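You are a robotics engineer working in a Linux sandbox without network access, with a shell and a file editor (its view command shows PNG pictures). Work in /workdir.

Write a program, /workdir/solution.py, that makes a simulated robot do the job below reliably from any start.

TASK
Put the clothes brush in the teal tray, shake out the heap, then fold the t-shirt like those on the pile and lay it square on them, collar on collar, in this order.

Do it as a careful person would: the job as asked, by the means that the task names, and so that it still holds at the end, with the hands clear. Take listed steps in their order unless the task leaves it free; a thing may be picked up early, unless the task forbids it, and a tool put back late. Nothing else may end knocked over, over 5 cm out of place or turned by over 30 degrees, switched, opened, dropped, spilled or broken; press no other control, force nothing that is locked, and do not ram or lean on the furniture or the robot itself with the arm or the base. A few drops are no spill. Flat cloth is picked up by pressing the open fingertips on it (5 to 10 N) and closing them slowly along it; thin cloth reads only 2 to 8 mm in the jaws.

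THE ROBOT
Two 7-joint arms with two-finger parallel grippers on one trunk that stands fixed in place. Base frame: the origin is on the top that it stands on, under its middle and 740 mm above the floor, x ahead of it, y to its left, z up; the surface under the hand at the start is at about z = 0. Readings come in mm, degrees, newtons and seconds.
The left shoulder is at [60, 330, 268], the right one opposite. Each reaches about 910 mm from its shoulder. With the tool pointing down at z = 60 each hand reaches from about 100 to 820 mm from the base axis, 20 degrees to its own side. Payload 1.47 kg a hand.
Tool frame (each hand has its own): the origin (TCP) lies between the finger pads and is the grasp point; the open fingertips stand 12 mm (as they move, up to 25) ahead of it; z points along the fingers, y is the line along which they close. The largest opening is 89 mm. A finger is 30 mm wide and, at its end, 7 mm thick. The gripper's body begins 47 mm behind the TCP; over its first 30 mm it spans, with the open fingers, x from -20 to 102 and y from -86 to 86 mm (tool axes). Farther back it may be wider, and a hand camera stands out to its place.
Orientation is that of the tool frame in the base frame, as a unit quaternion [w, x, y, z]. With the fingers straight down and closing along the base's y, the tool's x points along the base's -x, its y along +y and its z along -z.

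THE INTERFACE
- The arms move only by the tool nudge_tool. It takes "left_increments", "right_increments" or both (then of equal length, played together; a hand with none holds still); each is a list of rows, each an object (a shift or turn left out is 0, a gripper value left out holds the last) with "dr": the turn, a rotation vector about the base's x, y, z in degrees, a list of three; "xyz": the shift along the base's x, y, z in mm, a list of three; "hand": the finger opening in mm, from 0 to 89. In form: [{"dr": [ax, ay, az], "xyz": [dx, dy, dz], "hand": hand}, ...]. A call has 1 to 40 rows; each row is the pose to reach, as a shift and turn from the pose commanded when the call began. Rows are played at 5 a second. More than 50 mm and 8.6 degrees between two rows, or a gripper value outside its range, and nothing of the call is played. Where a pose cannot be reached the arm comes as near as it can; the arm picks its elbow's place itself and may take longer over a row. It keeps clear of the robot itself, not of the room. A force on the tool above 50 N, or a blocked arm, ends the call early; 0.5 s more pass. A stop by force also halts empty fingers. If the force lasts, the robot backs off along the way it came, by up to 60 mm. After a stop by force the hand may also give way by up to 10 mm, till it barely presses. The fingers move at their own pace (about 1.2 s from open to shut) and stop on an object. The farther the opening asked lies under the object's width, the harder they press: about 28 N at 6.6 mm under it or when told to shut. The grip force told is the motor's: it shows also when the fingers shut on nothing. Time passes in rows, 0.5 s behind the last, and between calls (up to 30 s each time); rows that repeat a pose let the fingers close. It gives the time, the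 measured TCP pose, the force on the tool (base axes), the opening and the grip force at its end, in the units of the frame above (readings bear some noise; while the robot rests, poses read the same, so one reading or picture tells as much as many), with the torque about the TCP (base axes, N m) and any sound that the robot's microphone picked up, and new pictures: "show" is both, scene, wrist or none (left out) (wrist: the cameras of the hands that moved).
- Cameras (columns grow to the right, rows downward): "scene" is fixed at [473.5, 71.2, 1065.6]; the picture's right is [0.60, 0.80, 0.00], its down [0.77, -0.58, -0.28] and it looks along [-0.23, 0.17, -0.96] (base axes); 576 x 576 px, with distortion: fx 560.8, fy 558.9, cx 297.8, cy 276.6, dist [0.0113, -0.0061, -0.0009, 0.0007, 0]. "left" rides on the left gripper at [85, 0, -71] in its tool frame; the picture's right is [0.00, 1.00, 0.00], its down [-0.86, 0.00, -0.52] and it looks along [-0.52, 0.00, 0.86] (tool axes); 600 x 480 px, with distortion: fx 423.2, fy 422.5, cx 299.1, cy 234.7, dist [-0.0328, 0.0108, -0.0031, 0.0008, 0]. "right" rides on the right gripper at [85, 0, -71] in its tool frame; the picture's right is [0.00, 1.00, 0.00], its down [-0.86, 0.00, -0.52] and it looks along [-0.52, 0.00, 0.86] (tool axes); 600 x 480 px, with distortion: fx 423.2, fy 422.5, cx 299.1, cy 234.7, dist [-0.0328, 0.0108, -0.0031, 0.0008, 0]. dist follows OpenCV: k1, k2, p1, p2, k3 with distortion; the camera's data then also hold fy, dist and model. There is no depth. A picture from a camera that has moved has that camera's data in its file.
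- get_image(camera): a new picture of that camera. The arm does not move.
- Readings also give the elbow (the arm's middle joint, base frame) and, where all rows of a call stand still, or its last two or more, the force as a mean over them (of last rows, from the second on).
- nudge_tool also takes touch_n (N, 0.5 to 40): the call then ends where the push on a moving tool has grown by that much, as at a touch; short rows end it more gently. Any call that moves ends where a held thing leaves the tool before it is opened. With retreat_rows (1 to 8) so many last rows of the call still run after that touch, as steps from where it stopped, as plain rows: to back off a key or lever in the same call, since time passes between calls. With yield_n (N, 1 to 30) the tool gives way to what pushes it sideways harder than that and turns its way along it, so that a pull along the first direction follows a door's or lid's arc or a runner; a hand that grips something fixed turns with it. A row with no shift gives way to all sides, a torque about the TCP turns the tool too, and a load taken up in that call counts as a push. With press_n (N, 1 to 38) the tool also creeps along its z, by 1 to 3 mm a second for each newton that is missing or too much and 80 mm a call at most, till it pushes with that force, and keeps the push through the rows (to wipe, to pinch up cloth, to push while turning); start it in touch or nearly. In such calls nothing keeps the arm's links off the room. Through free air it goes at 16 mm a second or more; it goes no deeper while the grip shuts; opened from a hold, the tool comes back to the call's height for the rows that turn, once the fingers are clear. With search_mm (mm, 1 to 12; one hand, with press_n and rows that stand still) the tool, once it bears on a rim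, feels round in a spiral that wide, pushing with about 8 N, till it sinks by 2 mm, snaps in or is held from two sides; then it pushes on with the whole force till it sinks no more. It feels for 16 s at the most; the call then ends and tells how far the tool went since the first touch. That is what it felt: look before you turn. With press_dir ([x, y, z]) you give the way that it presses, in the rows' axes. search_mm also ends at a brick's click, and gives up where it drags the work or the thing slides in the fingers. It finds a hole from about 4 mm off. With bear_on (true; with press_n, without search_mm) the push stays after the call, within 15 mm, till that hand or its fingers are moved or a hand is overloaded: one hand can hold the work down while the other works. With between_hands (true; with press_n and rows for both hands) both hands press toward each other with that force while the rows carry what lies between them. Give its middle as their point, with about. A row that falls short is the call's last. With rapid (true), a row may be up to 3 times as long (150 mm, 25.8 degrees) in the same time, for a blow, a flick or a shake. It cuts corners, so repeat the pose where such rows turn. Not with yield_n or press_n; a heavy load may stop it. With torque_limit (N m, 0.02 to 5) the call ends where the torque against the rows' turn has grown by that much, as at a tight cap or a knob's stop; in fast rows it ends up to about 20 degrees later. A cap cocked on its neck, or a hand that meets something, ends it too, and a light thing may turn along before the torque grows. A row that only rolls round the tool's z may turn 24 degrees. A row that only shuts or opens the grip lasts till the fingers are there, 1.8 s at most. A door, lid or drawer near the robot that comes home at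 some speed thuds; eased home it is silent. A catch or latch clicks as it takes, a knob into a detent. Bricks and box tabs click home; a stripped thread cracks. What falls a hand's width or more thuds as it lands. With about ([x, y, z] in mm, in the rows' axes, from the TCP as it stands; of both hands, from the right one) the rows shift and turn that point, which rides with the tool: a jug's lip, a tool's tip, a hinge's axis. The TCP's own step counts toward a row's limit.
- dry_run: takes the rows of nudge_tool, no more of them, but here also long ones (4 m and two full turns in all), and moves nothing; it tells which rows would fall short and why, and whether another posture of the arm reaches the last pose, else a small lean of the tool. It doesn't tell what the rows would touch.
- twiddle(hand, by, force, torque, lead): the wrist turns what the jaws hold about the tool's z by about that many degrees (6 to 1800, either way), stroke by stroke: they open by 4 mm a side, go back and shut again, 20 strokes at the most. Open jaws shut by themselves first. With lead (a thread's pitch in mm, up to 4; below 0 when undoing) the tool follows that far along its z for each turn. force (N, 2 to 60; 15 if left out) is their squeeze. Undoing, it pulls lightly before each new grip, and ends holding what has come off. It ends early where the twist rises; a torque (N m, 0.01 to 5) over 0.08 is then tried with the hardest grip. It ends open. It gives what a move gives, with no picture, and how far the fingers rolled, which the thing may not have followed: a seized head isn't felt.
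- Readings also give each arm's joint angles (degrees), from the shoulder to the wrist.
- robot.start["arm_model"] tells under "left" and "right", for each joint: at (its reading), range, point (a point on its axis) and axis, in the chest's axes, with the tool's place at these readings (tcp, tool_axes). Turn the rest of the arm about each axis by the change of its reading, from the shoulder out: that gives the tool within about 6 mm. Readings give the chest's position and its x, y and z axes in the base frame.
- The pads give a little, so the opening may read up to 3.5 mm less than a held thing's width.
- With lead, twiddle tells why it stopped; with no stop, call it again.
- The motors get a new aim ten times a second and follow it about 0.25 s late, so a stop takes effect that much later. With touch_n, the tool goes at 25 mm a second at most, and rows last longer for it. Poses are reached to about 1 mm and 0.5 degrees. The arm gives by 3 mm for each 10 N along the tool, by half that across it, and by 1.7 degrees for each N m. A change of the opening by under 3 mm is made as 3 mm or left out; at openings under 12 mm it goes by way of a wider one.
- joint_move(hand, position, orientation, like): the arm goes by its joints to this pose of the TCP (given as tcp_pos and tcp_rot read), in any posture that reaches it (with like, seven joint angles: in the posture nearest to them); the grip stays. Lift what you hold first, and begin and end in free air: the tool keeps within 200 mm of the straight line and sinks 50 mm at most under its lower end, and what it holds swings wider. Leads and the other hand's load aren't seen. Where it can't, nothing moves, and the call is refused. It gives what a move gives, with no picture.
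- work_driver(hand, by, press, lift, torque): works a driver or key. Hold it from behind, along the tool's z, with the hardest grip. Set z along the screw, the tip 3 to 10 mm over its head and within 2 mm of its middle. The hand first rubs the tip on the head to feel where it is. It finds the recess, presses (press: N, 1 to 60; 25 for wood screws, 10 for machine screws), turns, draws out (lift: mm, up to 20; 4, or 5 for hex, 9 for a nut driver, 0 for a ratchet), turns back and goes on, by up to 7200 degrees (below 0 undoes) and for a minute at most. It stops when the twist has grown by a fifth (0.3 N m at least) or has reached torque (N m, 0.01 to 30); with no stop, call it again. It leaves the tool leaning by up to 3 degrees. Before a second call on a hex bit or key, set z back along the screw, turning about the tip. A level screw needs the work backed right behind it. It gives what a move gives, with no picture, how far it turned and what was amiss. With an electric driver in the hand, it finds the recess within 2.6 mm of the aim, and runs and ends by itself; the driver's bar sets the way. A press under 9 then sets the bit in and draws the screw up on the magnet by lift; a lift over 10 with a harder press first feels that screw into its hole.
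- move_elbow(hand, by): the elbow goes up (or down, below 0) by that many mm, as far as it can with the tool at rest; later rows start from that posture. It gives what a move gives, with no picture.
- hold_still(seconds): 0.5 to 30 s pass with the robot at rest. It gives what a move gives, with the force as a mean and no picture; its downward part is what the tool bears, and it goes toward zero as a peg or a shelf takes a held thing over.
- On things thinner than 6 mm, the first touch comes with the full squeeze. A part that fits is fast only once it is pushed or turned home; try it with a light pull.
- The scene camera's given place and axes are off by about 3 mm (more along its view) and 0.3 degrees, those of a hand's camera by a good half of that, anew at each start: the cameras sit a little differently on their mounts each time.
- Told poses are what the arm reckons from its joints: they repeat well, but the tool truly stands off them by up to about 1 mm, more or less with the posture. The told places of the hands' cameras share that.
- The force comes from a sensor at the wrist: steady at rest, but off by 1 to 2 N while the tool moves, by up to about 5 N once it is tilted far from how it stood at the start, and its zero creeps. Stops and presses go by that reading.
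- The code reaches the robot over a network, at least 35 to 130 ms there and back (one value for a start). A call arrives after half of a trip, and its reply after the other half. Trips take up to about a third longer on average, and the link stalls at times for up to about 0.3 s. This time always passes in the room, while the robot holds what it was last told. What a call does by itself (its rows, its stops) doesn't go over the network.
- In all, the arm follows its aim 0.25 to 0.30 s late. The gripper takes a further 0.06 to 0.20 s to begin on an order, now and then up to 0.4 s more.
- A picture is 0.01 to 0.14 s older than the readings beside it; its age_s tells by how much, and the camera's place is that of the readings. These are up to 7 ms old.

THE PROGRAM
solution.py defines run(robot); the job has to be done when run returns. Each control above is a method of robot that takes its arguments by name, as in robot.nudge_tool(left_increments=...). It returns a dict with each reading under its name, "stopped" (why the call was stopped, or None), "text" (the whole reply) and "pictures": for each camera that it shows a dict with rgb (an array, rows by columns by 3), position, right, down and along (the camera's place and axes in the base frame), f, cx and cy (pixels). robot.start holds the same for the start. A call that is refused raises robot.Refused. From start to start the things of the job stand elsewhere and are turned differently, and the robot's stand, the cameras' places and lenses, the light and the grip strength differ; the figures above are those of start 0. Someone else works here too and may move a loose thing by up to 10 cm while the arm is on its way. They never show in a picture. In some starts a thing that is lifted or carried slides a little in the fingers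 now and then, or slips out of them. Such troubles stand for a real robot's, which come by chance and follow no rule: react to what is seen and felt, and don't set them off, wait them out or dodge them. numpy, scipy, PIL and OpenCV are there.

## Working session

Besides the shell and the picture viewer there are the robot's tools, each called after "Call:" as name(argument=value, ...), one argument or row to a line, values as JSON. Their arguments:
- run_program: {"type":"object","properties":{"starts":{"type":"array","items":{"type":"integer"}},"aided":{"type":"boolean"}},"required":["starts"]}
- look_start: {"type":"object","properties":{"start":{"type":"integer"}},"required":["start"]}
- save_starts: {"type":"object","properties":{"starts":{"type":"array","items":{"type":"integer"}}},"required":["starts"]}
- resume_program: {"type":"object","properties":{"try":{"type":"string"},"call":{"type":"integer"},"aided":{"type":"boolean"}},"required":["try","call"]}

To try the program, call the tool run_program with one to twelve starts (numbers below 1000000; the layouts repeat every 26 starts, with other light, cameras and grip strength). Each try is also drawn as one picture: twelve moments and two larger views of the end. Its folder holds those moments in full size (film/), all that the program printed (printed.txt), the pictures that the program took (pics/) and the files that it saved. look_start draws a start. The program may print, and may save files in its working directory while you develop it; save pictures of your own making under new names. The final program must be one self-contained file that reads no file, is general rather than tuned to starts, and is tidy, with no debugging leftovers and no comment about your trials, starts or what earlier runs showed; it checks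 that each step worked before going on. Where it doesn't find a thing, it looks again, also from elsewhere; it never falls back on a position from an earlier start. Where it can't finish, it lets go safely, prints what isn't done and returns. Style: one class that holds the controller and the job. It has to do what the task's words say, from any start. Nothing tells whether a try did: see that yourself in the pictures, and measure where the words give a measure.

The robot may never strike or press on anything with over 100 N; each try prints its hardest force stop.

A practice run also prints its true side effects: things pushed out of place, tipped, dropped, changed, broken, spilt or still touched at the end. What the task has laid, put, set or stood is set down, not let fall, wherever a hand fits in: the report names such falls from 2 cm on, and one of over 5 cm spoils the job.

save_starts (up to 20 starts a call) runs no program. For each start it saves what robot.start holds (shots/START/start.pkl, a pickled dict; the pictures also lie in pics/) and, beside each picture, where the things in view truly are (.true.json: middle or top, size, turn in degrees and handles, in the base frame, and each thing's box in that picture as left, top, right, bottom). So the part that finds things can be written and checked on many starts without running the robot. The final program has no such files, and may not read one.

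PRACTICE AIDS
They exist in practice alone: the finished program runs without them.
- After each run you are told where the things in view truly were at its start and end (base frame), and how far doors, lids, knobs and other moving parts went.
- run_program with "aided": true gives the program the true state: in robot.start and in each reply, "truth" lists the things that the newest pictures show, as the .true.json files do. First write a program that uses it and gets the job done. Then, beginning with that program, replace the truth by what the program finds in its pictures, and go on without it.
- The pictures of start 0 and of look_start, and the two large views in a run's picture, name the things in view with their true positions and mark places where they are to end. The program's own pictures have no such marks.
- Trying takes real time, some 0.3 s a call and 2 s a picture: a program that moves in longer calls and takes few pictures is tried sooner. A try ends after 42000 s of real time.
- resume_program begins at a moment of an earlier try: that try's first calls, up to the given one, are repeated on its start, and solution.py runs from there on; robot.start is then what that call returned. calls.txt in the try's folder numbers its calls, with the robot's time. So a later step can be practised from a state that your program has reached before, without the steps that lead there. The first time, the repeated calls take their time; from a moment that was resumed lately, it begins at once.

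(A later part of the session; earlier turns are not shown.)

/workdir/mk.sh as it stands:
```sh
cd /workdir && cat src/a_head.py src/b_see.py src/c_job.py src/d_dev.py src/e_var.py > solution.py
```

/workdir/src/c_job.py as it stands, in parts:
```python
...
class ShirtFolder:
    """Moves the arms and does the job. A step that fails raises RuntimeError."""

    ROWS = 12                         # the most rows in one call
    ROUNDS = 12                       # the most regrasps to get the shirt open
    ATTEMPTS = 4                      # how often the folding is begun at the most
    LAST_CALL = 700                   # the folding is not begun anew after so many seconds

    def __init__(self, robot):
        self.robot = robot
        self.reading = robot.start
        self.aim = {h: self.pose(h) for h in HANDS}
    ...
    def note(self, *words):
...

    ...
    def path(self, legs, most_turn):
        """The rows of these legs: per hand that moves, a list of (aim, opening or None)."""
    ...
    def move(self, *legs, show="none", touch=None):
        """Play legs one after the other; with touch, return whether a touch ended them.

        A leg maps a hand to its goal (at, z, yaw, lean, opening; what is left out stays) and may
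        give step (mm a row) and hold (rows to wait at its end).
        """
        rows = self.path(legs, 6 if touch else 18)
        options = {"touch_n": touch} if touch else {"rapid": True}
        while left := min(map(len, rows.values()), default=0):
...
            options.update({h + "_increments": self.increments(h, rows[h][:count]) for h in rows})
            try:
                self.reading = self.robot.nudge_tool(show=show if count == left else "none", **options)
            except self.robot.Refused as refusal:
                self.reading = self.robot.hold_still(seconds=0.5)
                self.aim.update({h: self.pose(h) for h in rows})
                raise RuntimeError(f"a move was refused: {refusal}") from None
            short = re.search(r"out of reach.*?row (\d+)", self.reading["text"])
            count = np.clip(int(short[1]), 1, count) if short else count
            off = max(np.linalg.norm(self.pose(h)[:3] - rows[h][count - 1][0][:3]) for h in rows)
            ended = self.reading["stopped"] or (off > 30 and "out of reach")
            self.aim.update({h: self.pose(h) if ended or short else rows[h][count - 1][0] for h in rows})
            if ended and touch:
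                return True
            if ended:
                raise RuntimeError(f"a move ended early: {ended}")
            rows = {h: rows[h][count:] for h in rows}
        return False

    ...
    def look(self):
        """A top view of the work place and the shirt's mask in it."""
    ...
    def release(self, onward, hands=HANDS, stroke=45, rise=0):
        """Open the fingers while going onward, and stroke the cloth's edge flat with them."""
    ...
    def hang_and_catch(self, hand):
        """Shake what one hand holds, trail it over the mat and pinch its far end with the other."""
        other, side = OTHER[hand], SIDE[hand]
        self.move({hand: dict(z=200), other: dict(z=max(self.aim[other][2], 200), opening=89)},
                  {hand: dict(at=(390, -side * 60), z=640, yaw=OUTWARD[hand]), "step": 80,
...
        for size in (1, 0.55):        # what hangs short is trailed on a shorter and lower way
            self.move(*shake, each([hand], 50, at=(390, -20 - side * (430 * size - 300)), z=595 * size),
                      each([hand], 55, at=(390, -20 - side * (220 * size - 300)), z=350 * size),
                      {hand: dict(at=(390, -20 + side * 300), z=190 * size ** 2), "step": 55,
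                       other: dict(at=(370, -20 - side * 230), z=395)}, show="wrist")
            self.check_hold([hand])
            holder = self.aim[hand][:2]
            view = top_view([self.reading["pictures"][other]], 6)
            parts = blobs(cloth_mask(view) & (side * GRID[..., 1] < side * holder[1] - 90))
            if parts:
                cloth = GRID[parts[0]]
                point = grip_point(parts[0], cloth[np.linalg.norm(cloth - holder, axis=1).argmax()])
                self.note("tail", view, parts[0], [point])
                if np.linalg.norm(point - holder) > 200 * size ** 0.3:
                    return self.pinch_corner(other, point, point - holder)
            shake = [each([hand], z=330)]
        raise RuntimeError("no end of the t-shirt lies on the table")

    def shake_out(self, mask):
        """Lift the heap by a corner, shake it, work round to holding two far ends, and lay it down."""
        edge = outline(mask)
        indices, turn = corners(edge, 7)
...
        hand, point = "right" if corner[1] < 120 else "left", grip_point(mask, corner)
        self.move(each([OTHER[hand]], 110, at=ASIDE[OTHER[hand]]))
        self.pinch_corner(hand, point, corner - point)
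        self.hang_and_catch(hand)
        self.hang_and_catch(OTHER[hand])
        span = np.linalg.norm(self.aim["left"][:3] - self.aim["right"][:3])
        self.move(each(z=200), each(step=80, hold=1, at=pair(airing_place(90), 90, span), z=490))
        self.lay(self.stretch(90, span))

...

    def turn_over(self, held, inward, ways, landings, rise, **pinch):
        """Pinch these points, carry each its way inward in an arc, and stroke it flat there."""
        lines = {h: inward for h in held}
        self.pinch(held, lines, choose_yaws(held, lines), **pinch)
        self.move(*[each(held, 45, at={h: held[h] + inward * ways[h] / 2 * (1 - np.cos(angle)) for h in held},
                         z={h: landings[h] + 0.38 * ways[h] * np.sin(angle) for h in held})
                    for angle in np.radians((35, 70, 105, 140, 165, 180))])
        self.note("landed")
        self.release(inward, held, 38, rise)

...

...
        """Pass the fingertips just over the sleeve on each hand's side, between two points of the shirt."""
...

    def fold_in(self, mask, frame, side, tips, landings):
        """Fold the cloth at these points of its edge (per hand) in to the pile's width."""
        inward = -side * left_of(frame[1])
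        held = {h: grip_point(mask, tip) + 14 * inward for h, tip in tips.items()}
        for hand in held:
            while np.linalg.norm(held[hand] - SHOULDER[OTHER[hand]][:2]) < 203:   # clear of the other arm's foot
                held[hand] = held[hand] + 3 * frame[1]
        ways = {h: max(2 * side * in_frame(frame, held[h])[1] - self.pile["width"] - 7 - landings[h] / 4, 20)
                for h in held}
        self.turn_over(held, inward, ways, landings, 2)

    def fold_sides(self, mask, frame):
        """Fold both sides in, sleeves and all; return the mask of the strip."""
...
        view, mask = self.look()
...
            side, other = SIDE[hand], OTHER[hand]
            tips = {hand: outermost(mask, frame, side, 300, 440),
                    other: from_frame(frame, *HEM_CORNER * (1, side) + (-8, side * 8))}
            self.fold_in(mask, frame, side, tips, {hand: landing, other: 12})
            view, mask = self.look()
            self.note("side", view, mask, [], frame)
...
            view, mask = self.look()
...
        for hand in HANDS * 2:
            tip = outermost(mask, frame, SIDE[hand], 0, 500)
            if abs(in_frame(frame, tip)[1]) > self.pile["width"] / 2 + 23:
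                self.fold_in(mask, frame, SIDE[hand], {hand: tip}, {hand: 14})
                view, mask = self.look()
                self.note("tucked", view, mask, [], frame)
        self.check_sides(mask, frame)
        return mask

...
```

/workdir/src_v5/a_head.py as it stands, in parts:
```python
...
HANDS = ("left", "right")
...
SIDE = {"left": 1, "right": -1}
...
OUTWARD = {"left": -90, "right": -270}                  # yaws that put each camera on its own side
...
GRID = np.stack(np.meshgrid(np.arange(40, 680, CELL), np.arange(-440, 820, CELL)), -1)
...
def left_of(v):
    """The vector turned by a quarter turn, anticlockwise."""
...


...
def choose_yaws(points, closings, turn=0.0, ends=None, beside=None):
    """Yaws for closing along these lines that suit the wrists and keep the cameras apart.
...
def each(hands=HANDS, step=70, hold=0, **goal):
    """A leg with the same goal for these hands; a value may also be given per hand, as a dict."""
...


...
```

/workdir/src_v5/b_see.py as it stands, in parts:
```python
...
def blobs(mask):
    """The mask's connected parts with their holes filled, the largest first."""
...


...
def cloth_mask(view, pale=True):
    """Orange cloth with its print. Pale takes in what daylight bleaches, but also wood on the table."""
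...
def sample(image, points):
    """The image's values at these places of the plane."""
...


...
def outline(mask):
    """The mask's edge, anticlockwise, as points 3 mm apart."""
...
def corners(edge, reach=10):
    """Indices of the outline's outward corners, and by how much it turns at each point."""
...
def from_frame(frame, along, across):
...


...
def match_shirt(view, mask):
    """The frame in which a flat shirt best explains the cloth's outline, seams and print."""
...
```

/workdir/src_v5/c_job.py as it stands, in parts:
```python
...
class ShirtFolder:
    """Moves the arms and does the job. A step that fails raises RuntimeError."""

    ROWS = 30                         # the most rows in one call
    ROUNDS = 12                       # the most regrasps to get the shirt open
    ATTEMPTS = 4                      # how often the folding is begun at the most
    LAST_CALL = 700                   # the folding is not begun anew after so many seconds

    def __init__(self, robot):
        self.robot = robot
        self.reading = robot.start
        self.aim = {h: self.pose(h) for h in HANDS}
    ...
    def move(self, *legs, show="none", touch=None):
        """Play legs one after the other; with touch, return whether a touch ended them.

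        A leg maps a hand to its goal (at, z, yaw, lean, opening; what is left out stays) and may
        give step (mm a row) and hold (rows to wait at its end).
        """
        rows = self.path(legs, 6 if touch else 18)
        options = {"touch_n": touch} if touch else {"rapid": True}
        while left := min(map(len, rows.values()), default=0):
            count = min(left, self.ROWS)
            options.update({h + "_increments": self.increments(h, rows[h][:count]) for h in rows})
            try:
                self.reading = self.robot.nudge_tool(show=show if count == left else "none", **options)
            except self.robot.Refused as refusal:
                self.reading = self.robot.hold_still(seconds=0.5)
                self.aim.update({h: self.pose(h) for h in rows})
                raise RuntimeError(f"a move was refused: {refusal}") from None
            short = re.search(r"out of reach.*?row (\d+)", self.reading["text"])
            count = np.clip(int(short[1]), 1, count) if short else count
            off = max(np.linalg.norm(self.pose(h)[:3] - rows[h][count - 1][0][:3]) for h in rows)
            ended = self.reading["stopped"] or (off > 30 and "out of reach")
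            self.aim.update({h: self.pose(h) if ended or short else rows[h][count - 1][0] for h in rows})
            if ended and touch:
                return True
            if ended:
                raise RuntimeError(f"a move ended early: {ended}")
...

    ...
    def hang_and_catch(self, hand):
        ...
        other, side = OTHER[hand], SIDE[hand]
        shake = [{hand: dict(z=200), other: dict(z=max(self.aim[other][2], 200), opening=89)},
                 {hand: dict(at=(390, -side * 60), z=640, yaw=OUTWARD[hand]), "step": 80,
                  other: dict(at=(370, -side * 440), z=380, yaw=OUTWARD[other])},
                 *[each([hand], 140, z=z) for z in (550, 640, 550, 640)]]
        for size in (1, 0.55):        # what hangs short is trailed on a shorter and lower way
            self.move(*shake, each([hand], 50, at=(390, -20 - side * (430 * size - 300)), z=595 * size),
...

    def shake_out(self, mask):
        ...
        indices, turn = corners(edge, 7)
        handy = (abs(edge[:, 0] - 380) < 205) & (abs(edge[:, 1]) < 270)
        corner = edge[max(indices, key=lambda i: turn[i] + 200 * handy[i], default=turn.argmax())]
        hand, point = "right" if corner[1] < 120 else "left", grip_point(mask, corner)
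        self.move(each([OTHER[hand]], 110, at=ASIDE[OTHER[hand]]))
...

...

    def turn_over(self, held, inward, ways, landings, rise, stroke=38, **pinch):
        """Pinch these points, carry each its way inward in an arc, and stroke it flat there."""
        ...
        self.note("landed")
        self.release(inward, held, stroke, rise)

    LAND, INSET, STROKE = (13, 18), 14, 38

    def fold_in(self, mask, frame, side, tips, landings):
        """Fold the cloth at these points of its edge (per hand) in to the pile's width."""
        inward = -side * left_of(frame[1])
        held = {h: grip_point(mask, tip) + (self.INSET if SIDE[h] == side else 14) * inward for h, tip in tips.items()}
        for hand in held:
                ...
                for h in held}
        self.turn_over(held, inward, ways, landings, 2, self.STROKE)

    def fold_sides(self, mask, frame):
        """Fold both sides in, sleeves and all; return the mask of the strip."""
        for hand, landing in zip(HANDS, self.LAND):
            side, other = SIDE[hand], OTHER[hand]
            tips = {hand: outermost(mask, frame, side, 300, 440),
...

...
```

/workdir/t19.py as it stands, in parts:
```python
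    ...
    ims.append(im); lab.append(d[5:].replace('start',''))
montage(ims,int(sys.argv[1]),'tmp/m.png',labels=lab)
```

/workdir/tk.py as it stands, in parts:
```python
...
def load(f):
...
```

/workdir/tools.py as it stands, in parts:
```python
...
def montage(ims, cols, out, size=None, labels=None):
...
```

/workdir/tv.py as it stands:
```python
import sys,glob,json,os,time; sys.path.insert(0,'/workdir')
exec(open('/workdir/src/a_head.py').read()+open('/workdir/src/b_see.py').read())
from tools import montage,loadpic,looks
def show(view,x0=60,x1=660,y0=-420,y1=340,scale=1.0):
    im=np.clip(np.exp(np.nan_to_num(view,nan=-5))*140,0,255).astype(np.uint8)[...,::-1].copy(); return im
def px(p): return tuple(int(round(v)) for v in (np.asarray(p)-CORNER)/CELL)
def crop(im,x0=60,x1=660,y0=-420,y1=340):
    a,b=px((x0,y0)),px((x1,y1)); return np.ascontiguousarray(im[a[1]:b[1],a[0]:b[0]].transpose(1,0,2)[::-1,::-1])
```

```bash
cd /workdir && python3 - <<'E'
import re
p='src/c_job.py'; s=open(p).read()
def rep(a,b):
    global s
    assert s.count(a)==1,(s.count(a),a); s=s.replace(a,b)
rep("ROWS = 30  ","ROWS = 12  ")
rep("count = min(left, self.ROWS)","count = int(np.ceil(left / np.ceil(left / self.ROWS)))")
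rep("""        shake = [{hand: dict(z=200), other: dict(z=max(self.aim[other][2], 200), opening=89)},
                 {hand: dict(at=(390, -side * 60), z=640, yaw=OUTWARD[hand]), "step": 80,
                  other: dict(at=(370, -side * 440), z=380, yaw=OUTWARD[other])},
                 *[each([hand], 140, z=z) for z in (550, 640, 550, 640)]]
""","""        self.move({hand: dict(z=200), other: dict(z=max(self.aim[other][2], 200), opening=89)},
                  {hand: dict(at=(390, -side * 60), z=640, yaw=OUTWARD[hand]), "step": 80,
                   other: dict(at=(370, -side * 440), z=380, yaw=OUTWARD[other])})
        shake = [each([hand], 140, z=z) for z in (550, 640, 550, 640)]
""")
rep("""        handy = (abs(edge[:, 0] - 380) < 205) & (abs(edge[:, 1]) < 270)
        corner = edge[max(indices, key=lambda i: turn[i] + 200 * handy[i], default=turn.argmax())]
""","""        merit = turn - edge[:, 1] / 2 + 400 * ((abs(edge[:, 0] - 380) < 205) & (abs(edge[:, 1]) < 270))
        corner = edge[max(indices, key=merit.__getitem__, default=merit.argmax())]
""")
rep("""    LAND, INSET, STROKE = (13, 18), 14, 38

""","""    BLADES, PRE, POST = True, 6, (12, 17)

    def unroll_cuffs(self, frame, hands, start, end, z):
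        \"\"\"Pass the fingertips just over the sleeve on each hand's side, between two points of the shirt.\"\"\"
        starts, ends = ({h: from_frame(frame, up, SIDE[h] * out) for h in hands} for up, out in (start, end))
        yaws = choose_yaws(starts, {h: frame[1] if self.BLADES else left_of(frame[1]) for h in hands})
        self.move(each(hands, 100, at=starts, z=z + 100, yaw=yaws, opening=40 if self.BLADES else 16), each(hands, 40, z=z + 20), each(hands, 12, z=z))
        self.note("set")
        self.move(each(hands, 20, at=ends))
        self.note("stroked")
        self.move(each(hands, 40, z=z + 80))

""")
rep("(self.INSET if SIDE[h] == side else 14) * inward","14 * inward")
rep("self.turn_over(held, inward, ways, landings, 2, self.STROKE)","self.turn_over(held, inward, ways, landings, 2)")
rep("def turn_over(self, held, inward, ways, landings, rise, stroke=38, **pinch):","def turn_over(self, held, inward, ways, landings, rise, **pinch):")
rep("self.release(inward, held, stroke, rise)","self.release(inward, held, 38, rise)")
rep("""        for hand, landing in zip(HANDS, self.LAND):
""","""        self.unroll_cuffs(frame, HANDS, (362, 105), (335, 265), self.PRE)
        view, mask = self.look()
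        self.note("unrolled", view, mask, [], frame)
        for hand, landing, post in zip(HANDS, (13, 18), self.POST):
""")
rep("""            self.note("side", view, mask, [], frame)
""","""            self.note("side", view, mask, [], frame)
            self.unroll_cuffs(frame, [hand], (358, 75), (335, -65), post)
            view, mask = self.look()
            self.note("post", view, mask, [], frame)
""")
open(p,'w').write(s)
E
cat > src/e_var.py <<'E'
VS=[dict(BLADES=True,PRE=5.5,POST=(11,16)),dict(BLADES=False,PRE=6,POST=(11.5,16.5)),dict(BLADES=True,PRE=7.5,POST=(14,19)),dict(BLADES=False,PRE=8,POST=(14.5,19.5))]
ORDER=[47,56,64,65,68,73,77,78,80,81,83,85]
def variant(j,n):
    v=VS[ORDER.index(n)%4] if n in ORDER else VS[n%2]
    j.__dict__.update(v); j.note('variant',v)
    if os.environ.get('MOCKFLAT'):
        def flat():
            view,mask=j.look(); return mask,match_shirt(view,mask)
        j.spread_out=flat
        j.check_sides=lambda *a: None
        j.ATTEMPTS=1
E
sh mk.sh; cat tm.py | head -40; MOCKFLAT=1 python3 tm.py 21 1 flat 2>&1 | tail -30 | cut -c1-170
```

```text
import sys,os,runpy,glob,pickle; sys.path.insert(0,'/workdir')
from mock import Mock
import numpy as np
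n=int(sys.argv[1]); d=f'/workdir/tmp/mock_start{n}'; os.makedirs(d,exist_ok=True); os.chdir(d); os.system('rm -f v*.pkl text.txt')
f=Mock(n,int(sys.argv[2]),flat=(1 if len(sys.argv)>3 else None))
runpy.run_path('/workdir/solution.py')['run'](f); print('robot time',f.t)
Not done: the t-shirt does not lie neat and square on the pile
robot time 100.10000000000053
```

```bash
cd /workdir && cut -c1-150 tmp/mock_start21/log.txt | sed -n 1,22p; python3 - <<'E'
import sys; sys.path.insert(0,'/workdir')
from tv import *
import pickle
for d in sorted(glob.glob('runs/01[235]_*')):
    v=pickle.load(open(f'{d}/v01.pkl','rb')); view=v['view'].astype(np.float32); mask=blobs(cloth_mask(view)&(GRID[...,1]<290))[0]
    edge=outline(mask); indices,turn=corners(edge,7)
    merit = turn - edge[:, 1] / 2 + 400 * ((abs(edge[:, 0] - 380) < 205) & (abs(edge[:, 1]) < 270))
    c=edge[max(indices, key=merit.__getitem__, default=merit.argmax())]
    n=int(d.split('start')[-1])%26
    H='A' if n in (0,1,4,12,15,17,21,22) else 'B' if n in (2,11,13,14,16) else 'C' if n in (3,5,6,8,18,19,23) else 'D'
    print(H,c.round().astype(int),end='; ')
E
```

```text
#0 0/0 variant {'BLADES': False, 'PRE': 6, 'POST': (11.5, 16.5)} | l [416,432,348] o88.8 Fz0.0 r [389,48,314] o88.8 Fz0.0
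#6 13/3 set | l [486,104,6] o16.0 Fz0.0 r [485,-106,6] o16.0 Fz0.0
#7 16/3 stroked | l [460,264,6] o16.0 Fz0.0 r [458,-266,6] o16.0 Fz0.0
#9 19/4 unrolled v01 ([124,0] [1,-0]) | l [370,260,490] o89.0 Fz0.0 r [370,-300,490] o89.0 Fz0.0
#10 22/4 pressed | l [465,269,0] o40.0 Fz7.4 r [143,164,0] o40.0 Fz5.9
#11 24/5 pinched | l [465,249,1] o4.0 Fz15.4 r [143,144,0] o4.0 Fz12.4
#12 27/5 landed | l [464,-22,13] o4.0 Fz-0.0 r [143,84,12] o4.0 Fz0.0
#14 31/6 side v02 ([124,0] [1,-0]) | l [370,260,490] o89.0 Fz0.0 r [370,-300,490] o89.0 Fz0.0
#15 34/6 set | l [482,74,12] o16.0 Fz0.0 r [370,-300,490] o89.0 Fz0.0
#16 36/6 stroked | l [458,-66,12] o16.0 Fz0.0 r [370,-300,490] o89.0 Fz0.0
#18 40/7 post v03 ([124,0] [1,-0]) | l [370,260,490] o89.0 Fz0.0 r [370,-300,490] o89.0 Fz0.0
#19 43/8 pressed | l [143,-162,0] o40.0 Fz7.4 r [465,-263,0] o40.0 Fz7.4
#20 44/8 pinched | l [143,-142,1] o4.0 Fz11.0 r [465,-243,1] o4.0 Fz15.4
#21 47/9 landed | l [144,-86,12] o4.0 Fz0.0 r [466,11,18] o4.0 Fz-0.0
#23 51/9 side v04 ([124,0] [1,-0]) | l [370,260,490] o89.0 Fz0.0 r [370,-300,490] o89.0 Fz0.0
#24 54/10 set | l [370,260,490] o89.0 Fz0.0 r [481,-76,17] o16.0 Fz0.0
#25 56/10 stroked | l [370,260,490] o89.0 Fz0.0 r [459,64,17] o16.0 Fz0.0
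#27 59/10 post v05 ([124,0] [1,-0]) | l [370,260,490] o89.0 Fz0.0 r [370,-300,490] o89.0 Fz0.0
#28 62/10 pressed | l [134,81,3] o44.0 Fz3.5 r [132,-95,3] o44.0 Fz2.0
#29 64/11 pinched | l [156,81,3] o4.0 Fz21.3 r [154,-95,2] o4.0 Fz22.7
#31 68/12 landed | l [583,79,19] o4.0 Fz0.0 r [583,-97,19] o4.0 Fz-0.0
#33 72/13 packet v06 ([124,0] [1,-0]) | l [370,260,490] o89.0 Fz0.0 r [370,-300,490] o89.0 Fz0.0
A [543 -54]; A [544 -55]; C [405 -66]; A [541 -59]; B [481 -71]; C [406 -68]; A [546 -54]; C [404 -64]; D [471 -84]; D [472 -87]; B [484 -72]; B [483 -73]; B [486 -70]; A [548 -56]; B [480 -70]; C [405 -74]; C [407 -68]; D [468 -85]; A [550 -51]; D [469 -86]; A [546 -54]; C [404 -65]; C [405 -72]; B [486 -72]; A [550 -51]; D [469 -86]; A [546 -53]; D [470 -86]; D [471 -82]; A [548 -53]; B [484 -67]; B [485 -72]; B [484 -70]; C [404 -67]; A [545 -55]; D [473 -82]; 
```

```bash
cd /workdir && sed -i 's/^ORDER=.*/ORDER=[47,56,65,68,77,80,81,83,85,78,87,84]/; s/j.__dict__.update(v); j.note/j.__dict__.update(v); j.ATTEMPTS=1; j.note/' src/e_var.py && sh mk.sh && python3 -c "import solution" && rm -rf src_v6 && cp -r src src_v6
```

```text
(no output)
```

Call:
run_program(
  starts=[47,56,65,68,77,80,81,83,85,78,87,84],
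  aided=true,
)

```text
start 47: the program ran to its end; ended at 223 s after 101 calls; force stops 2, the hardest at 64 N; side effects: none; picture: runs/016_start47/film.png
truly, at the start (base frame, mm): clothes brush middle [473.0, 273.0, 15.0], turned 102.0 degrees; teal tray top [417.0, 642.0, 4.0], turned 94.0 degrees; orange t-shirt middle [438.0, 11.0, 37.0], its own corners (two of the hem, then the upper outer ends) [[521.0, 2.0, 2.0], [430.0, -15.0, 2.0], [420.0, 113.0, 1.0], [495.0, -63.0, 1.0]], the middle of its top edge [342.0, 75.0, 2.0], 17% lying open; folded orange t-shirt middle [417.0, 452.0, 40.0], turned 96.0 degrees; folded orange t-shirt middle [416.0, 444.0, 19.0], turned 94.0 degrees; shirt board middle [419.0, 451.0, 5.0], turned 95.0 degrees; teal tray middle [417.0, 642.0, 10.0], turned 94.0 degrees
truly, at the end (base frame, mm): clothes brush middle [416.0, 639.0, 19.0], turned 94.0 degrees; teal tray top [417.0, 642.0, 4.0], turned 94.0 degrees; orange t-shirt middle [396.0, -202.0, 20.0], its own corners (two of the hem, then the upper outer ends) [[272.0, -166.0, 12.0], [470.0, -118.0, 4.0], [402.0, -364.0, 3.0], [399.0, -283.0, 4.0]], the middle of its top edge [422.0, -240.0, 36.0], 29% lying open; folded orange t-shirt middle [417.0, 452.0, 40.0], turned 96.0 degrees; folded orange t-shirt middle [416.0, 444.0, 19.0], turned 94.0 degrees; shirt board middle [419.0, 451.0, 5.0], turned 95.0 degrees
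Not done: a move ended early: stopped in row 9 (left hand): the force on the tool passed its limit at 64 N (the readings are from after the stop); the commanded pose is now the measured one

start 56: the program ran to its end; ended at 229 s after 104 calls; force stops 0; side effects: tj shirt is still touched; picture: runs/016_start56/film.png
truly, at the start (base frame, mm): clothes brush middle [459.0, 255.0, 15.0], turned 103.0 degrees; teal tray top [418.0, 639.0, 4.0], turned 91.0 degrees; orange t-shirt middle [438.0, 11.0, 37.0], its own corners (two of the hem, then the upper outer ends) [[521.0, 2.0, 2.0], [430.0, -15.0, 2.0], [420.0, 113.0, 1.0], [495.0, -63.0, 1.0]], the middle of its top edge [342.0, 75.0, 2.0], 17% lying open; folded orange t-shirt middle [437.0, 444.0, 40.0], turned 94.0 degrees; folded orange t-shirt middle [436.0, 438.0, 19.0], turned 92.0 degrees; shirt board middle [439.0, 443.0, 5.0], turned 93.0 degrees; teal tray middle [418.0, 639.0, 10.0], turned 91.0 degrees; yellow duster middle [118.0, 658.0, 22.0], its own corners [[-4.0, 639.0, 21.0], [58.0, 664.0, 0.0], [226.0, 642.0, 2.0], [251.0, 664.0, 25.0]], 20% lying open
truly, at the end (base frame, mm): clothes brush middle [418.0, 639.0, 19.0], turned 92.0 degrees; teal tray top [418.0, 639.0, 4.0], turned 91.0 degrees; orange t-shirt middle [341.0, -50.0, 8.0], its own corners (two of the hem, then the upper outer ends) [[526.0, 100.0, 9.0], [259.0, 203.0, 14.0], [472.0, -49.0, 1.0], [454.0, -260.0, 7.0]], the middle of its top edge [272.0, -240.0, 2.0], 56% lying open; folded orange t-shirt middle [437.0, 444.0, 40.0], turned 94.0 degrees; folded orange t-shirt middle [436.0, 438.0, 19.0], turned 92.0 degrees; shirt board middle [439.0, 443.0, 5.0], turned 93.0 degrees

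start 65: the program ran to its end; ended at 275 s after 123 calls; force stops 0; side effects: tj shirt is still touched; picture: runs/016_start65/film.png
truly, at the start (base frame, mm): clothes brush middle [536.0, 264.0, 15.0], turned 69.0 degrees; teal tray top [435.0, 645.0, 4.0], turned 90.0 degrees; orange t-shirt middle [441.0, 43.0, 38.0], its own corners (two of the hem, then the upper outer ends) [[417.0, 99.0, 4.0], [460.0, 57.0, 2.0], [427.0, -77.0, 1.0], [371.0, 48.0, 1.0]], the middle of its top edge [438.0, 18.0, 68.0], 16% lying open; folded orange t-shirt middle [371.0, 456.0, 40.0], turned 96.0 degrees; folded orange t-shirt middle [370.0, 449.0, 19.0], turned 94.0 degrees; shirt board middle [373.0, 456.0, 5.0], turned 95.0 degrees; teal tray middle [435.0, 645.0, 10.0], turned 90.0 degrees
truly, at the end (base frame, mm): clothes brush middle [435.0, 644.0, 19.0], turned 90.0 degrees; teal tray top [435.0, 645.0, 4.0], turned 90.0 degrees; orange t-shirt middle [624.0, -1.0, 165.0], its own corners (two of the hem, then the upper outer ends) [[657.0, -115.0, 58.0], [631.0, 38.0, 44.0], [618.0, -96.0, 196.0], [637.0, -69.0, 106.0]], the middle of its top edge [614.0, 87.0, 37.0], 9% lying open

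start 68: the program ran to its end; ended at 258 s after 111 calls; force stops 0; side effects: tj shirt is still touched; picture: runs/016_start68/film.png
truly, at the start (base frame, mm): clothes brush middle [463.0, 247.0, 15.0], turned 83.0 degrees; teal tray top [432.0, 650.0, 4.0], turned 83.0 degrees; orange t-shirt middle [441.0, 43.0, 38.0], its own corners (two of the hem, then the upper outer ends) [[417.0, 99.0, 4.0], [460.0, 57.0, 2.0], [427.0, -77.0, 1.0], [371.0, 48.0, 1.0]], the middle of its top edge [438.0, 18.0, 68.0], 16% lying open; folded orange t-shirt middle [428.0, 441.0, 40.0], turned 98.0 degrees; shirt board middle [431.0, 441.0, 5.0], turned 97.0 degrees; teal tray middle [432.0, 650.0, 10.0], turned 83.0 degrees; yellow duster middle [118.0, 658.0, 22.0], its own corners [[-4.0, 639.0, 21.0], [58.0, 664.0, 0.0], [226.0, 642.0, 2.0], [251.0, 664.0, 25.0]], 20% lying open
truly, at the end (base frame, mm): clothes brush middle [432.0, 647.0, 19.0], turned 83.0 degrees; teal tray top [432.0, 650.0, 4.0], turned 83.0 degrees; orange t-shirt middle [407.0, -34.0, 5.0], its own corners (two of the hem, then the upper outer ends) [[152.0, -149.0, 13.0], [155.0, 46.0, 14.0], [518.0, -59.0, 13.0], [530.0, -246.0, 6.0]], the middle of its top edge [625.0, -8.0, -3.0], 75% lying open

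start 77: the program ran to its end; ended at 256 s after 114 calls; force stops 0; side effects: none; picture: runs/016_start77/film.png
truly, at the start (base frame, mm): clothes brush middle [461.0, 262.0, 15.0], turned 86.0 degrees; teal tray top [407.0, 635.0, 4.0], turned 97.0 degrees; orange t-shirt middle [429.0, -3.0, 38.0], its own corners (two of the hem, then the upper outer ends) [[453.0, -59.0, 4.0], [410.0, -17.0, 2.0], [443.0, 117.0, 1.0], [499.0, -8.0, 1.0]], the middle of its top edge [432.0, 22.0, 68.0], 16% lying open; folded orange t-shirt middle [402.0, 434.0, 40.0], turned 89.0 degrees; folded orange t-shirt middle [404.0, 431.0, 19.0], turned 87.0 degrees; shirt board middle [404.0, 433.0, 5.0], turned 88.0 degrees; teal tray middle [407.0, 635.0, 10.0], turned 97.0 degrees; yellow duster middle [118.0, 658.0, 22.0], its own corners [[-4.0, 639.0, 21.0], [58.0, 664.0, 0.0], [226.0, 642.0, 2.0], [251.0, 664.0, 25.0]], 20% lying open
truly, at the end (base frame, mm): clothes brush middle [407.0, 633.0, 19.0], turned 97.0 degrees; orange t-shirt middle [410.0, -12.0, 7.0], its own corners (two of the hem, then the upper outer ends) [[119.0, -42.0, 8.0], [234.0, 54.0, 13.0], [606.0, 26.0, 14.0], [459.0, 120.0, 1.0]], the middle of its top edge [613.0, -63.0, 6.0], 53% lying open; folded orange t-shirt middle [402.0, 434.0, 40.0], turned 89.0 degrees; folded orange t-shirt middle [404.0, 431.0, 19.0], turned 87.0 degrees; shirt board middle [404.0, 433.0, 5.0], turned 88.0 degrees
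Not done: the hem is not where it was laid

start 80: the program ran to its end; ended at 267 s after 117 calls; force stops 0; side effects: tj shirt is still touched; picture: runs/016_start80/film.png
truly, at the start (base frame, mm): clothes brush middle [510.0, 261.0, 15.0], turned 85.0 degrees; teal tray top [432.0, 641.0, 4.0], turned 110.0 degrees; orange t-shirt middle [441.0, 43.0, 38.0], its own corners (two of the hem, then the upper outer ends) [[417.0, 99.0, 4.0], [460.0, 57.0, 2.0], [427.0, -77.0, 1.0], [371.0, 48.0, 1.0]], the middle of its top edge [438.0, 18.0, 68.0], 16% lying open; folded orange t-shirt middle [392.0, 434.0, 40.0], turned 91.0 degrees; shirt board middle [395.0, 433.0, 5.0], turned 90.0 degrees; teal tray middle [432.0, 641.0, 10.0], turned 110.0 degrees; yellow duster middle [118.0, 658.0, 22.0], its own corners [[-4.0, 639.0, 21.0], [58.0, 664.0, 0.0], [226.0, 642.0, 2.0], [251.0, 664.0, 25.0]], 20% lying open
truly, at the end (base frame, mm): clothes brush middle [435.0, 638.0, 19.0], turned 110.0 degrees; teal tray top [432.0, 641.0, 4.0], turned 110.0 degrees; orange t-shirt middle [390.0, 16.0, 10.0], its own corners (two of the hem, then the upper outer ends) [[177.0, -55.0, 20.0], [168.0, 43.0, 29.0], [494.0, -24.0, 18.0], [491.0, 75.0, 25.0]], the middle of its top edge [602.0, 53.0, 2.0], 42% lying open; folded orange t-shirt middle [395.0, 430.0, 19.0], turned 89.0 degrees; folded orange t-shirt middle [392.0, 434.0, 40.0], turned 91.0 degrees; shirt board middle [395.0, 433.0, 5.0], turned 90.0 degrees

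start 81: the program ran to its end; ended at 256 s after 114 calls; force stops 0; side effects: tj shirt is still touched; picture: runs/016_start81/film.png
truly, at the start (base frame, mm): clothes brush middle [479.0, 255.0, 15.0], turned 69.0 degrees; teal tray top [428.0, 647.0, 4.0], turned 85.0 degrees; orange t-shirt middle [432.0, 29.0, 37.0], its own corners (two of the hem, then the upper outer ends) [[349.0, 38.0, 2.0], [440.0, 55.0, 2.0], [450.0, -73.0, 1.0], [375.0, 103.0, 1.0]], the middle of its top edge [528.0, -35.0, 2.0], 17% lying open; folded orange t-shirt middle [348.0, 448.0, 40.0], turned 97.0 degrees; folded orange t-shirt middle [347.0, 440.0, 19.0], turned 94.0 degrees; shirt board middle [350.0, 447.0, 5.0], turned 96.0 degrees
truly, at the end (base frame, mm): clothes brush middle [429.0, 643.0, 19.0], turned 85.0 degrees; teal tray top [428.0, 647.0, 4.0], turned 85.0 degrees; orange t-shirt middle [389.0, 265.0, 182.0], its own corners (two of the hem, then the upper outer ends) [[381.0, 190.0, 57.0], [381.0, 311.0, 45.0], [378.0, 196.0, 180.0], [391.0, 283.0, 157.0]], the middle of its top edge [360.0, 301.0, 65.0], 7% lying open; folded orange t-shirt middle [348.0, 448.0, 40.0], turned 97.0 degrees; folded orange t-shirt middle [347.0, 440.0, 19.0], turned 94.0 degrees; shirt board middle [350.0, 447.0, 5.0], turned 96.0 degrees; teal tray middle [428.0, 647.0, 10.0], turned 85.0 degrees

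start 83: the program ran to its end; ended at 271 s after 118 calls; force stops 0; side effects: tj shirt is still touched; picture: runs/016_start83/film.png
truly, at the start (base frame, mm): clothes brush middle [532.0, 249.0, 15.0], turned 85.0 degrees; teal tray top [407.0, 647.0, 4.0], turned 61.0 degrees; orange t-shirt middle [432.0, 29.0, 37.0], its own corners (two of the hem, then the upper outer ends) [[349.0, 38.0, 2.0], [440.0, 55.0, 2.0], [450.0, -73.0, 1.0], [375.0, 103.0, 1.0]], the middle of its top edge [528.0, -35.0, 2.0], 17% lying open; folded orange t-shirt middle [400.0, 431.0, 40.0], turned 90.0 degrees; folded orange t-shirt middle [403.0, 428.0, 19.0], turned 88.0 degrees; shirt board middle [403.0, 430.0, 5.0], turned 89.0 degrees; teal tray middle [407.0, 647.0, 10.0], turned 61.0 degrees
truly, at the end (base frame, mm): clothes brush middle [405.0, 641.0, 19.0], turned 61.0 degrees; teal tray top [407.0, 646.0, 4.0], turned 61.0 degrees; orange t-shirt middle [399.0, 6.0, 7.0], its own corners (two of the hem, then the upper outer ends) [[178.0, -46.0, 26.0], [164.0, 44.0, 24.0], [503.0, -31.0, 21.0], [521.0, 58.0, 15.0]], the middle of its top edge [620.0, 7.0, 2.0], 50% lying open; folded orange t-shirt middle [403.0, 428.0, 19.0], turned 88.0 degrees; folded orange t-shirt middle [400.0, 431.0, 40.0], turned 90.0 degrees; shirt board middle [403.0, 430.0, 5.0], turned 89.0 degrees

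start 85: the program ran to its end; ended at 236 s after 106 calls; force stops 0; side effects: tj shirt is still touched; picture: runs/016_start85/film.png
truly, at the start (base frame, mm): clothes brush middle [484.0, 288.0, 15.0], turned 88.0 degrees; teal tray top [449.0, 650.0, 4.0], turned 88.0 degrees; orange t-shirt middle [429.0, -3.0, 38.0], its own corners (two of the hem, then the upper outer ends) [[453.0, -59.0, 4.0], [410.0, -17.0, 2.0], [443.0, 117.0, 1.0], [499.0, -8.0, 1.0]], the middle of its top edge [432.0, 22.0, 68.0], 16% lying open; folded orange t-shirt middle [345.0, 461.0, 40.0], turned 89.0 degrees; folded orange t-shirt middle [348.0, 459.0, 19.0], turned 87.0 degrees; shirt board middle [348.0, 460.0, 5.0], turned 88.0 degrees; teal tray middle [449.0, 650.0, 10.0], turned 88.0 degrees; yellow duster middle [118.0, 658.0, 22.0], its own corners [[-4.0, 639.0, 21.0], [58.0, 664.0, 0.0], [226.0, 642.0, 2.0], [251.0, 664.0, 25.0]], 20% lying open
truly, at the end (base frame, mm): clothes brush middle [448.0, 651.0, 19.0], turned 88.0 degrees; teal tray top [449.0, 650.0, 4.0], turned 89.0 degrees; orange t-shirt middle [399.0, 2.0, 3.0], its own corners (two of the hem, then the upper outer ends) [[144.0, -180.0, 9.0], [151.0, 163.0, 6.0], [522.0, 273.0, 8.0], [521.0, -263.0, 1.0]], the middle of its top edge [616.0, 8.0, 2.0], 100% lying open; folded orange t-shirt middle [348.0, 459.0, 19.0], turned 87.0 degrees; shirt board middle [348.0, 460.0, 5.0], turned 88.0 degrees; folded orange t-shirt middle [345.0, 461.0, 40.0], turned 89.0 degrees; teal tray middle [449.0, 650.0, 10.0], turned 89.0 degrees

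start 78: the program ran to its end; ended at 217 s after 104 calls; force stops 0; side effects: tj shirt is still touched; picture: runs/016_start78/film.png
truly, at the start (base frame, mm): clothes brush middle [487.0, 251.0, 15.0], turned 73.0 degrees; teal tray top [361.0, 646.0, 4.0], turned 85.0 degrees; orange t-shirt middle [438.0, 11.0, 37.0], its own corners (two of the hem, then the upper outer ends) [[521.0, 2.0, 2.0], [430.0, -15.0, 2.0], [420.0, 113.0, 1.0], [495.0, -63.0, 1.0]], the middle of its top edge [342.0, 75.0, 2.0], 17% lying open; folded orange t-shirt middle [374.0, 460.0, 40.0], turned 91.0 degrees; folded orange t-shirt middle [377.0, 456.0, 19.0], turned 88.0 degrees; shirt board middle [377.0, 458.0, 5.0], turned 90.0 degrees; teal tray middle [361.0, 646.0, 10.0], turned 85.0 degrees; yellow duster middle [118.0, 658.0, 22.0], its own corners [[-4.0, 639.0, 21.0], [58.0, 664.0, 0.0], [226.0, 642.0, 2.0], [251.0, 664.0, 25.0]], 20% lying open
truly, at the end (base frame, mm): clothes brush middle [361.0, 645.0, 19.0], turned 85.0 degrees; teal tray top [361.0, 646.0, 4.0], turned 85.0 degrees; orange t-shirt middle [572.0, 6.0, 325.0], its own corners (two of the hem, then the upper outer ends) [[642.0, 138.0, 74.0], [596.0, -108.0, 92.0], [520.0, -22.0, 468.0], [493.0, 177.0, 393.0]], the middle of its top edge [554.0, -26.0, 495.0], 24% lying open

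start 87: the program ran to its end; ended at 258 s after 114 calls; force stops 0; side effects: tj shirt is still touched; picture: runs/016_start87/film.png
truly, at the start (base frame, mm): clothes brush middle [504.0, 257.0, 15.0], turned 64.0 degrees; teal tray top [421.0, 638.0, 4.0], turned 88.0 degrees; orange t-shirt middle [429.0, -3.0, 38.0], its own corners (two of the hem, then the upper outer ends) [[453.0, -59.0, 4.0], [410.0, -17.0, 2.0], [443.0, 117.0, 1.0], [499.0, -8.0, 1.0]], the middle of its top edge [432.0, 22.0, 68.0], 16% lying open; folded orange t-shirt middle [372.0, 447.0, 40.0], turned 94.0 degrees; folded orange t-shirt middle [371.0, 441.0, 19.0], turned 92.0 degrees; shirt board middle [374.0, 446.0, 5.0], turned 93.0 degrees; teal tray middle [421.0, 638.0, 10.0], turned 88.0 degrees
truly, at the end (base frame, mm): clothes brush middle [422.0, 637.0, 19.0], turned 88.0 degrees; teal tray top [421.0, 638.0, 4.0], turned 88.0 degrees; orange t-shirt middle [389.0, 294.0, 183.0], its own corners (two of the hem, then the upper outer ends) [[398.0, 240.0, 53.0], [388.0, 338.0, 56.0], [383.0, 250.0, 169.0], [382.0, 315.0, 130.0]], the middle of its top edge [366.0, 323.0, 64.0], 8% lying open; folded orange t-shirt middle [372.0, 447.0, 40.0], turned 94.0 degrees; folded orange t-shirt middle [371.0, 441.0, 19.0], turned 92.0 degrees; shirt board middle [374.0, 446.0, 5.0], turned 93.0 degrees; teal tray middle [421.0, 638.0, 10.0], turned 88.0 degrees

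start 84: the program ran to its end; ended at 233 s after 104 calls; force stops 0; side effects: tj shirt is still touched; picture: runs/016_start84/film.png
truly, at the start (base frame, mm): clothes brush middle [532.0, 262.0, 15.0], turned 82.0 degrees; teal tray top [363.0, 636.0, 4.0], turned 91.0 degrees; orange t-shirt middle [432.0, 29.0, 37.0], its own corners (two of the hem, then the upper outer ends) [[349.0, 38.0, 2.0], [440.0, 55.0, 2.0], [450.0, -73.0, 1.0], [375.0, 103.0, 1.0]], the middle of its top edge [528.0, -35.0, 2.0], 17% lying open; folded orange t-shirt middle [378.0, 445.0, 40.0], turned 98.0 degrees; folded orange t-shirt middle [378.0, 436.0, 19.0], turned 95.0 degrees; shirt board middle [381.0, 444.0, 5.0], turned 97.0 degrees; teal tray middle [363.0, 636.0, 10.0], turned 91.0 degrees
truly, at the end (base frame, mm): clothes brush middle [363.0, 638.0, 19.0], turned 90.0 degrees; teal tray top [363.0, 636.0, 4.0], turned 91.0 degrees; orange t-shirt middle [330.0, 447.0, 118.0], its own corners (two of the hem, then the upper outer ends) [[260.0, 356.0, 50.0], [270.0, 493.0, 52.0], [336.0, 444.0, 98.0], [347.0, 501.0, 85.0]], the middle of its top edge [237.0, 483.0, 65.0], 14% lying open; folded orange t-shirt middle [378.0, 445.0, 40.0], turned 98.0 degrees; folded orange t-shirt middle [378.0, 436.0, 19.0], turned 95.0 degrees; shirt board middle [381.0, 444.0, 5.0], turned 97.0 degrees; teal tray middle [363.0, 636.0, 10.0], turned 91.0 degrees; yellow duster middle [118.0, 658.0, 22.0], its own corners [[-4.0, 639.0, 21.0], [58.0, 664.0, 0.0], [226.0, 642.0, 2.0], [251.0, 664.0, 25.0]], 20% lying open
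```

```bash
cd /workdir; for n in 47 56 65 68 77 80 81 83 85 78 87 84; do echo "== $n $(head -1 runs/016_start$n/log.txt | cut -d'|' -f1 | cut -c15-)"; grep -E " state| trouble|timeout| sides| tucked" runs/016_start$n/log.txt | cut -d'|' -f1 | sed -E 's/\(\[.*//; s/state v[0-9]+ //' | cut -c1-130 | tr '\n' ';'; echo; done
```

```text
== 47  {'BLADES': True, 'PRE': 5.5, 'POST': (11, 16)} 
#16 31/101 side 177.0 ;#46 99/5179 shoulders 64.0 ;#56 121/6041 side 66.0 ;#72 154/7026 shoulders 18.0 ;#81 174/7587 hem 37.0 ;#92 204/8453 shoulders 15.0 ;#95 213/8617 trouble a move ended early: stopped in row 9 (left hand): the force on the tool passed its limit at 64 N (the reading;
== 56  {'BLADES': False, 'PRE': 6, 'POST': (11.5, 16.5)} 
#16 32/104 side 174.0 ;#47 101/5069 shoulders 18.0 ;#59 131/6522 shoulders 32.0 ;#67 149/7054 trouble a move ended early: stopped in row 1 (left hand): the held thing left the tool; the commanded pose is now the;#75 163/7398 shoulders 113.0 ;timeout;
== 65  {'BLADES': True, 'PRE': 7.5, 'POST': (14, 19)} 
#16 31/98 shoulders 173.0 ;#48 103/4770 hem -10.0 ;#59 126/6083 hem -7.0 ;#70 155/6947 hem -8.0 ;#83 184/7641 shoulders 16.0 ;#112 249/8928 sides 6.3 ;#119 264/9386 sides 6.7 ;timeout;
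== 68  {'BLADES': False, 'PRE': 8, 'POST': (14.5, 19.5)} 
#16 31/104 shoulders 195.0 ;#46 97/5427 side 41.0 ;#60 130/6704 shoulders 18.0 ;#71 157/7491 hem -5.0 ;#83 187/8269 hem -8.0 ;#96 220/8976 hem -3.0 ;timeout;
== 77  {'BLADES': True, 'PRE': 5.5, 'POST': (11, 16)} 
#16 31/106 shoulders 182.0 ;#27 57/1996 trouble no end of the t-shirt lies on the table ;#34 73/3311 side 254.0 ;#62 137/7117 hem -7.0 ;#72 160/7633 hem -5.0 ;#83 188/8418 hem -9.0 ;#112 253/9571 sides 40.0 ;#112 253/9571 trouble the hem is not where it was laid ;
== 80  {'BLADES': False, 'PRE': 6, 'POST': (11.5, 16.5)} 
#16 31/103 shoulders 201.0 ;#47 102/5070 shoulders 22.0 ;#59 131/6377 hem -4.0 ;#69 155/7007 hem -1.0 ;#82 186/7699 shoulders 20.0 ;#109 250/9202 tucked v13 ;#114 261/9520 tucked v14 ;#114 261/9520 sides 62.0 ;timeout;
== 81  {'BLADES': True, 'PRE': 7.5, 'POST': (14, 19)} 
#16 32/109 shoulders 160.0 ;#49 106/5473 hem -6.0 ;#60 130/6435 hem -2.0 ;#72 160/7203 hem -8.0 ;#101 225/8472 sides 21.4 ;#108 242/9094 sides 13.1 ;timeout;
== 83  {'BLADES': False, 'PRE': 8, 'POST': (14.5, 19.5)} 
#16 31/100 shoulders 156.0 ;#48 103/4918 shoulders 11.0 ;#58 123/5856 hem -6.0 ;#69 152/6860 shoulders 15.0 ;#81 182/7603 hem -1.0 ;#93 212/8382 hem -1.0 ;#115 266/9450 sides 25.9 ;timeout;
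== 85  {'BLADES': True, 'PRE': 5.5, 'POST': (11, 16)} 
#16 31/104 shoulders 181.0 ;#27 59/2447 trouble no end of the t-shirt lies on the table ;#34 75/4015 side 231.0 ;#69 147/7548 shoulders 13.0 ;#81 174/8302 hem -3.0 ;#91 197/8832 hem 1.0 ;#103 228/9507 hem -4.0 ;timeout;
== 78  {'BLADES': False, 'PRE': 6, 'POST': (11.5, 16.5)} 
#16 31/111 side 173.0 ;#48 100/4895 shoulders 33.0 ;#68 136/6720 shoulders 24.0 ;#98 204/9210 shoulders 44.0 ;timeout;
== 87  {'BLADES': True, 'PRE': 7.5, 'POST': (14, 19)} 
#16 31/99 shoulders 180.0 ;#49 105/5350 shoulders 14.0 ;#61 134/6570 hem 20.0 ;#74 165/7314 hem -10.0 ;#102 229/8561 sides 59.8 ;#108 245/9069 sides 24.7 ;timeout;
== 84  {'BLADES': False, 'PRE': 8, 'POST': (14.5, 19.5)} 
#16 30/104 shoulders 165.0 ;#48 102/5030 hem 20.0 ;#61 134/6284 shoulders 19.0 ;#88 196/8183 tucked v11 ;#88 196/8183 sides 97.8 ;#95 214/8779 sides 40.4 ;timeout;
```

```bash
cd /workdir && cat > t20.py <<'E'
"""upper half at: open, unrolled, side, post, side, post"""
from tv import *
import pickle,re
def local(view,fr,k,lo,hi,a0,a1):
    a,b=np.meshgrid(np.arange(hi,lo,-1/k),np.arange(a0,a1,-1/k),indexing='ij'); P=from_frame(fr,a,b)
    im=np.dstack([sample(np.nan_to_num(view[...,c],nan=-5),P) for c in range(3)]); return np.clip(np.exp(im)*190,0,255).astype(np.uint8)[...,::-1].copy()
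ims=[];lab=[]; k=float(sys.argv[1])
for d in sys.argv[2:]:
    vs=[pickle.load(open(f,'rb')) for f in sorted(glob.glob(d+'/v*.pkl'))]
    i=[j for j,v in enumerate(vs) if v['what']=='unrolled']
    if not i: continue
    row=[]
    for v in vs[i[0]-1:i[0]+5]:
        fr=[r for r in v['rest'] if isinstance(r,tuple)][0]; w=285 if v['what'] in ('state','unrolled') else 135
        im=local(v['view'].astype(np.float32),fr,k,240,490,w,-w)
        T=[t for t in v['truth'] if 'corners' in t]
        if T: cv2.putText(im,'%d'%T[0]['top_z'],(im.shape[1]-30,16),0,0.55,(255,255,255),2)
        row.append(im)
    ims.append(np.hstack(row)); lab.append(d[-2:])
montage(ims,1,'tmp/m.png',labels=lab)
E
python3 t20.py 0.75 runs/016_start{77,85,47,80,78,56,81,65,87,83,68,84}
```

```text
(no output)
```

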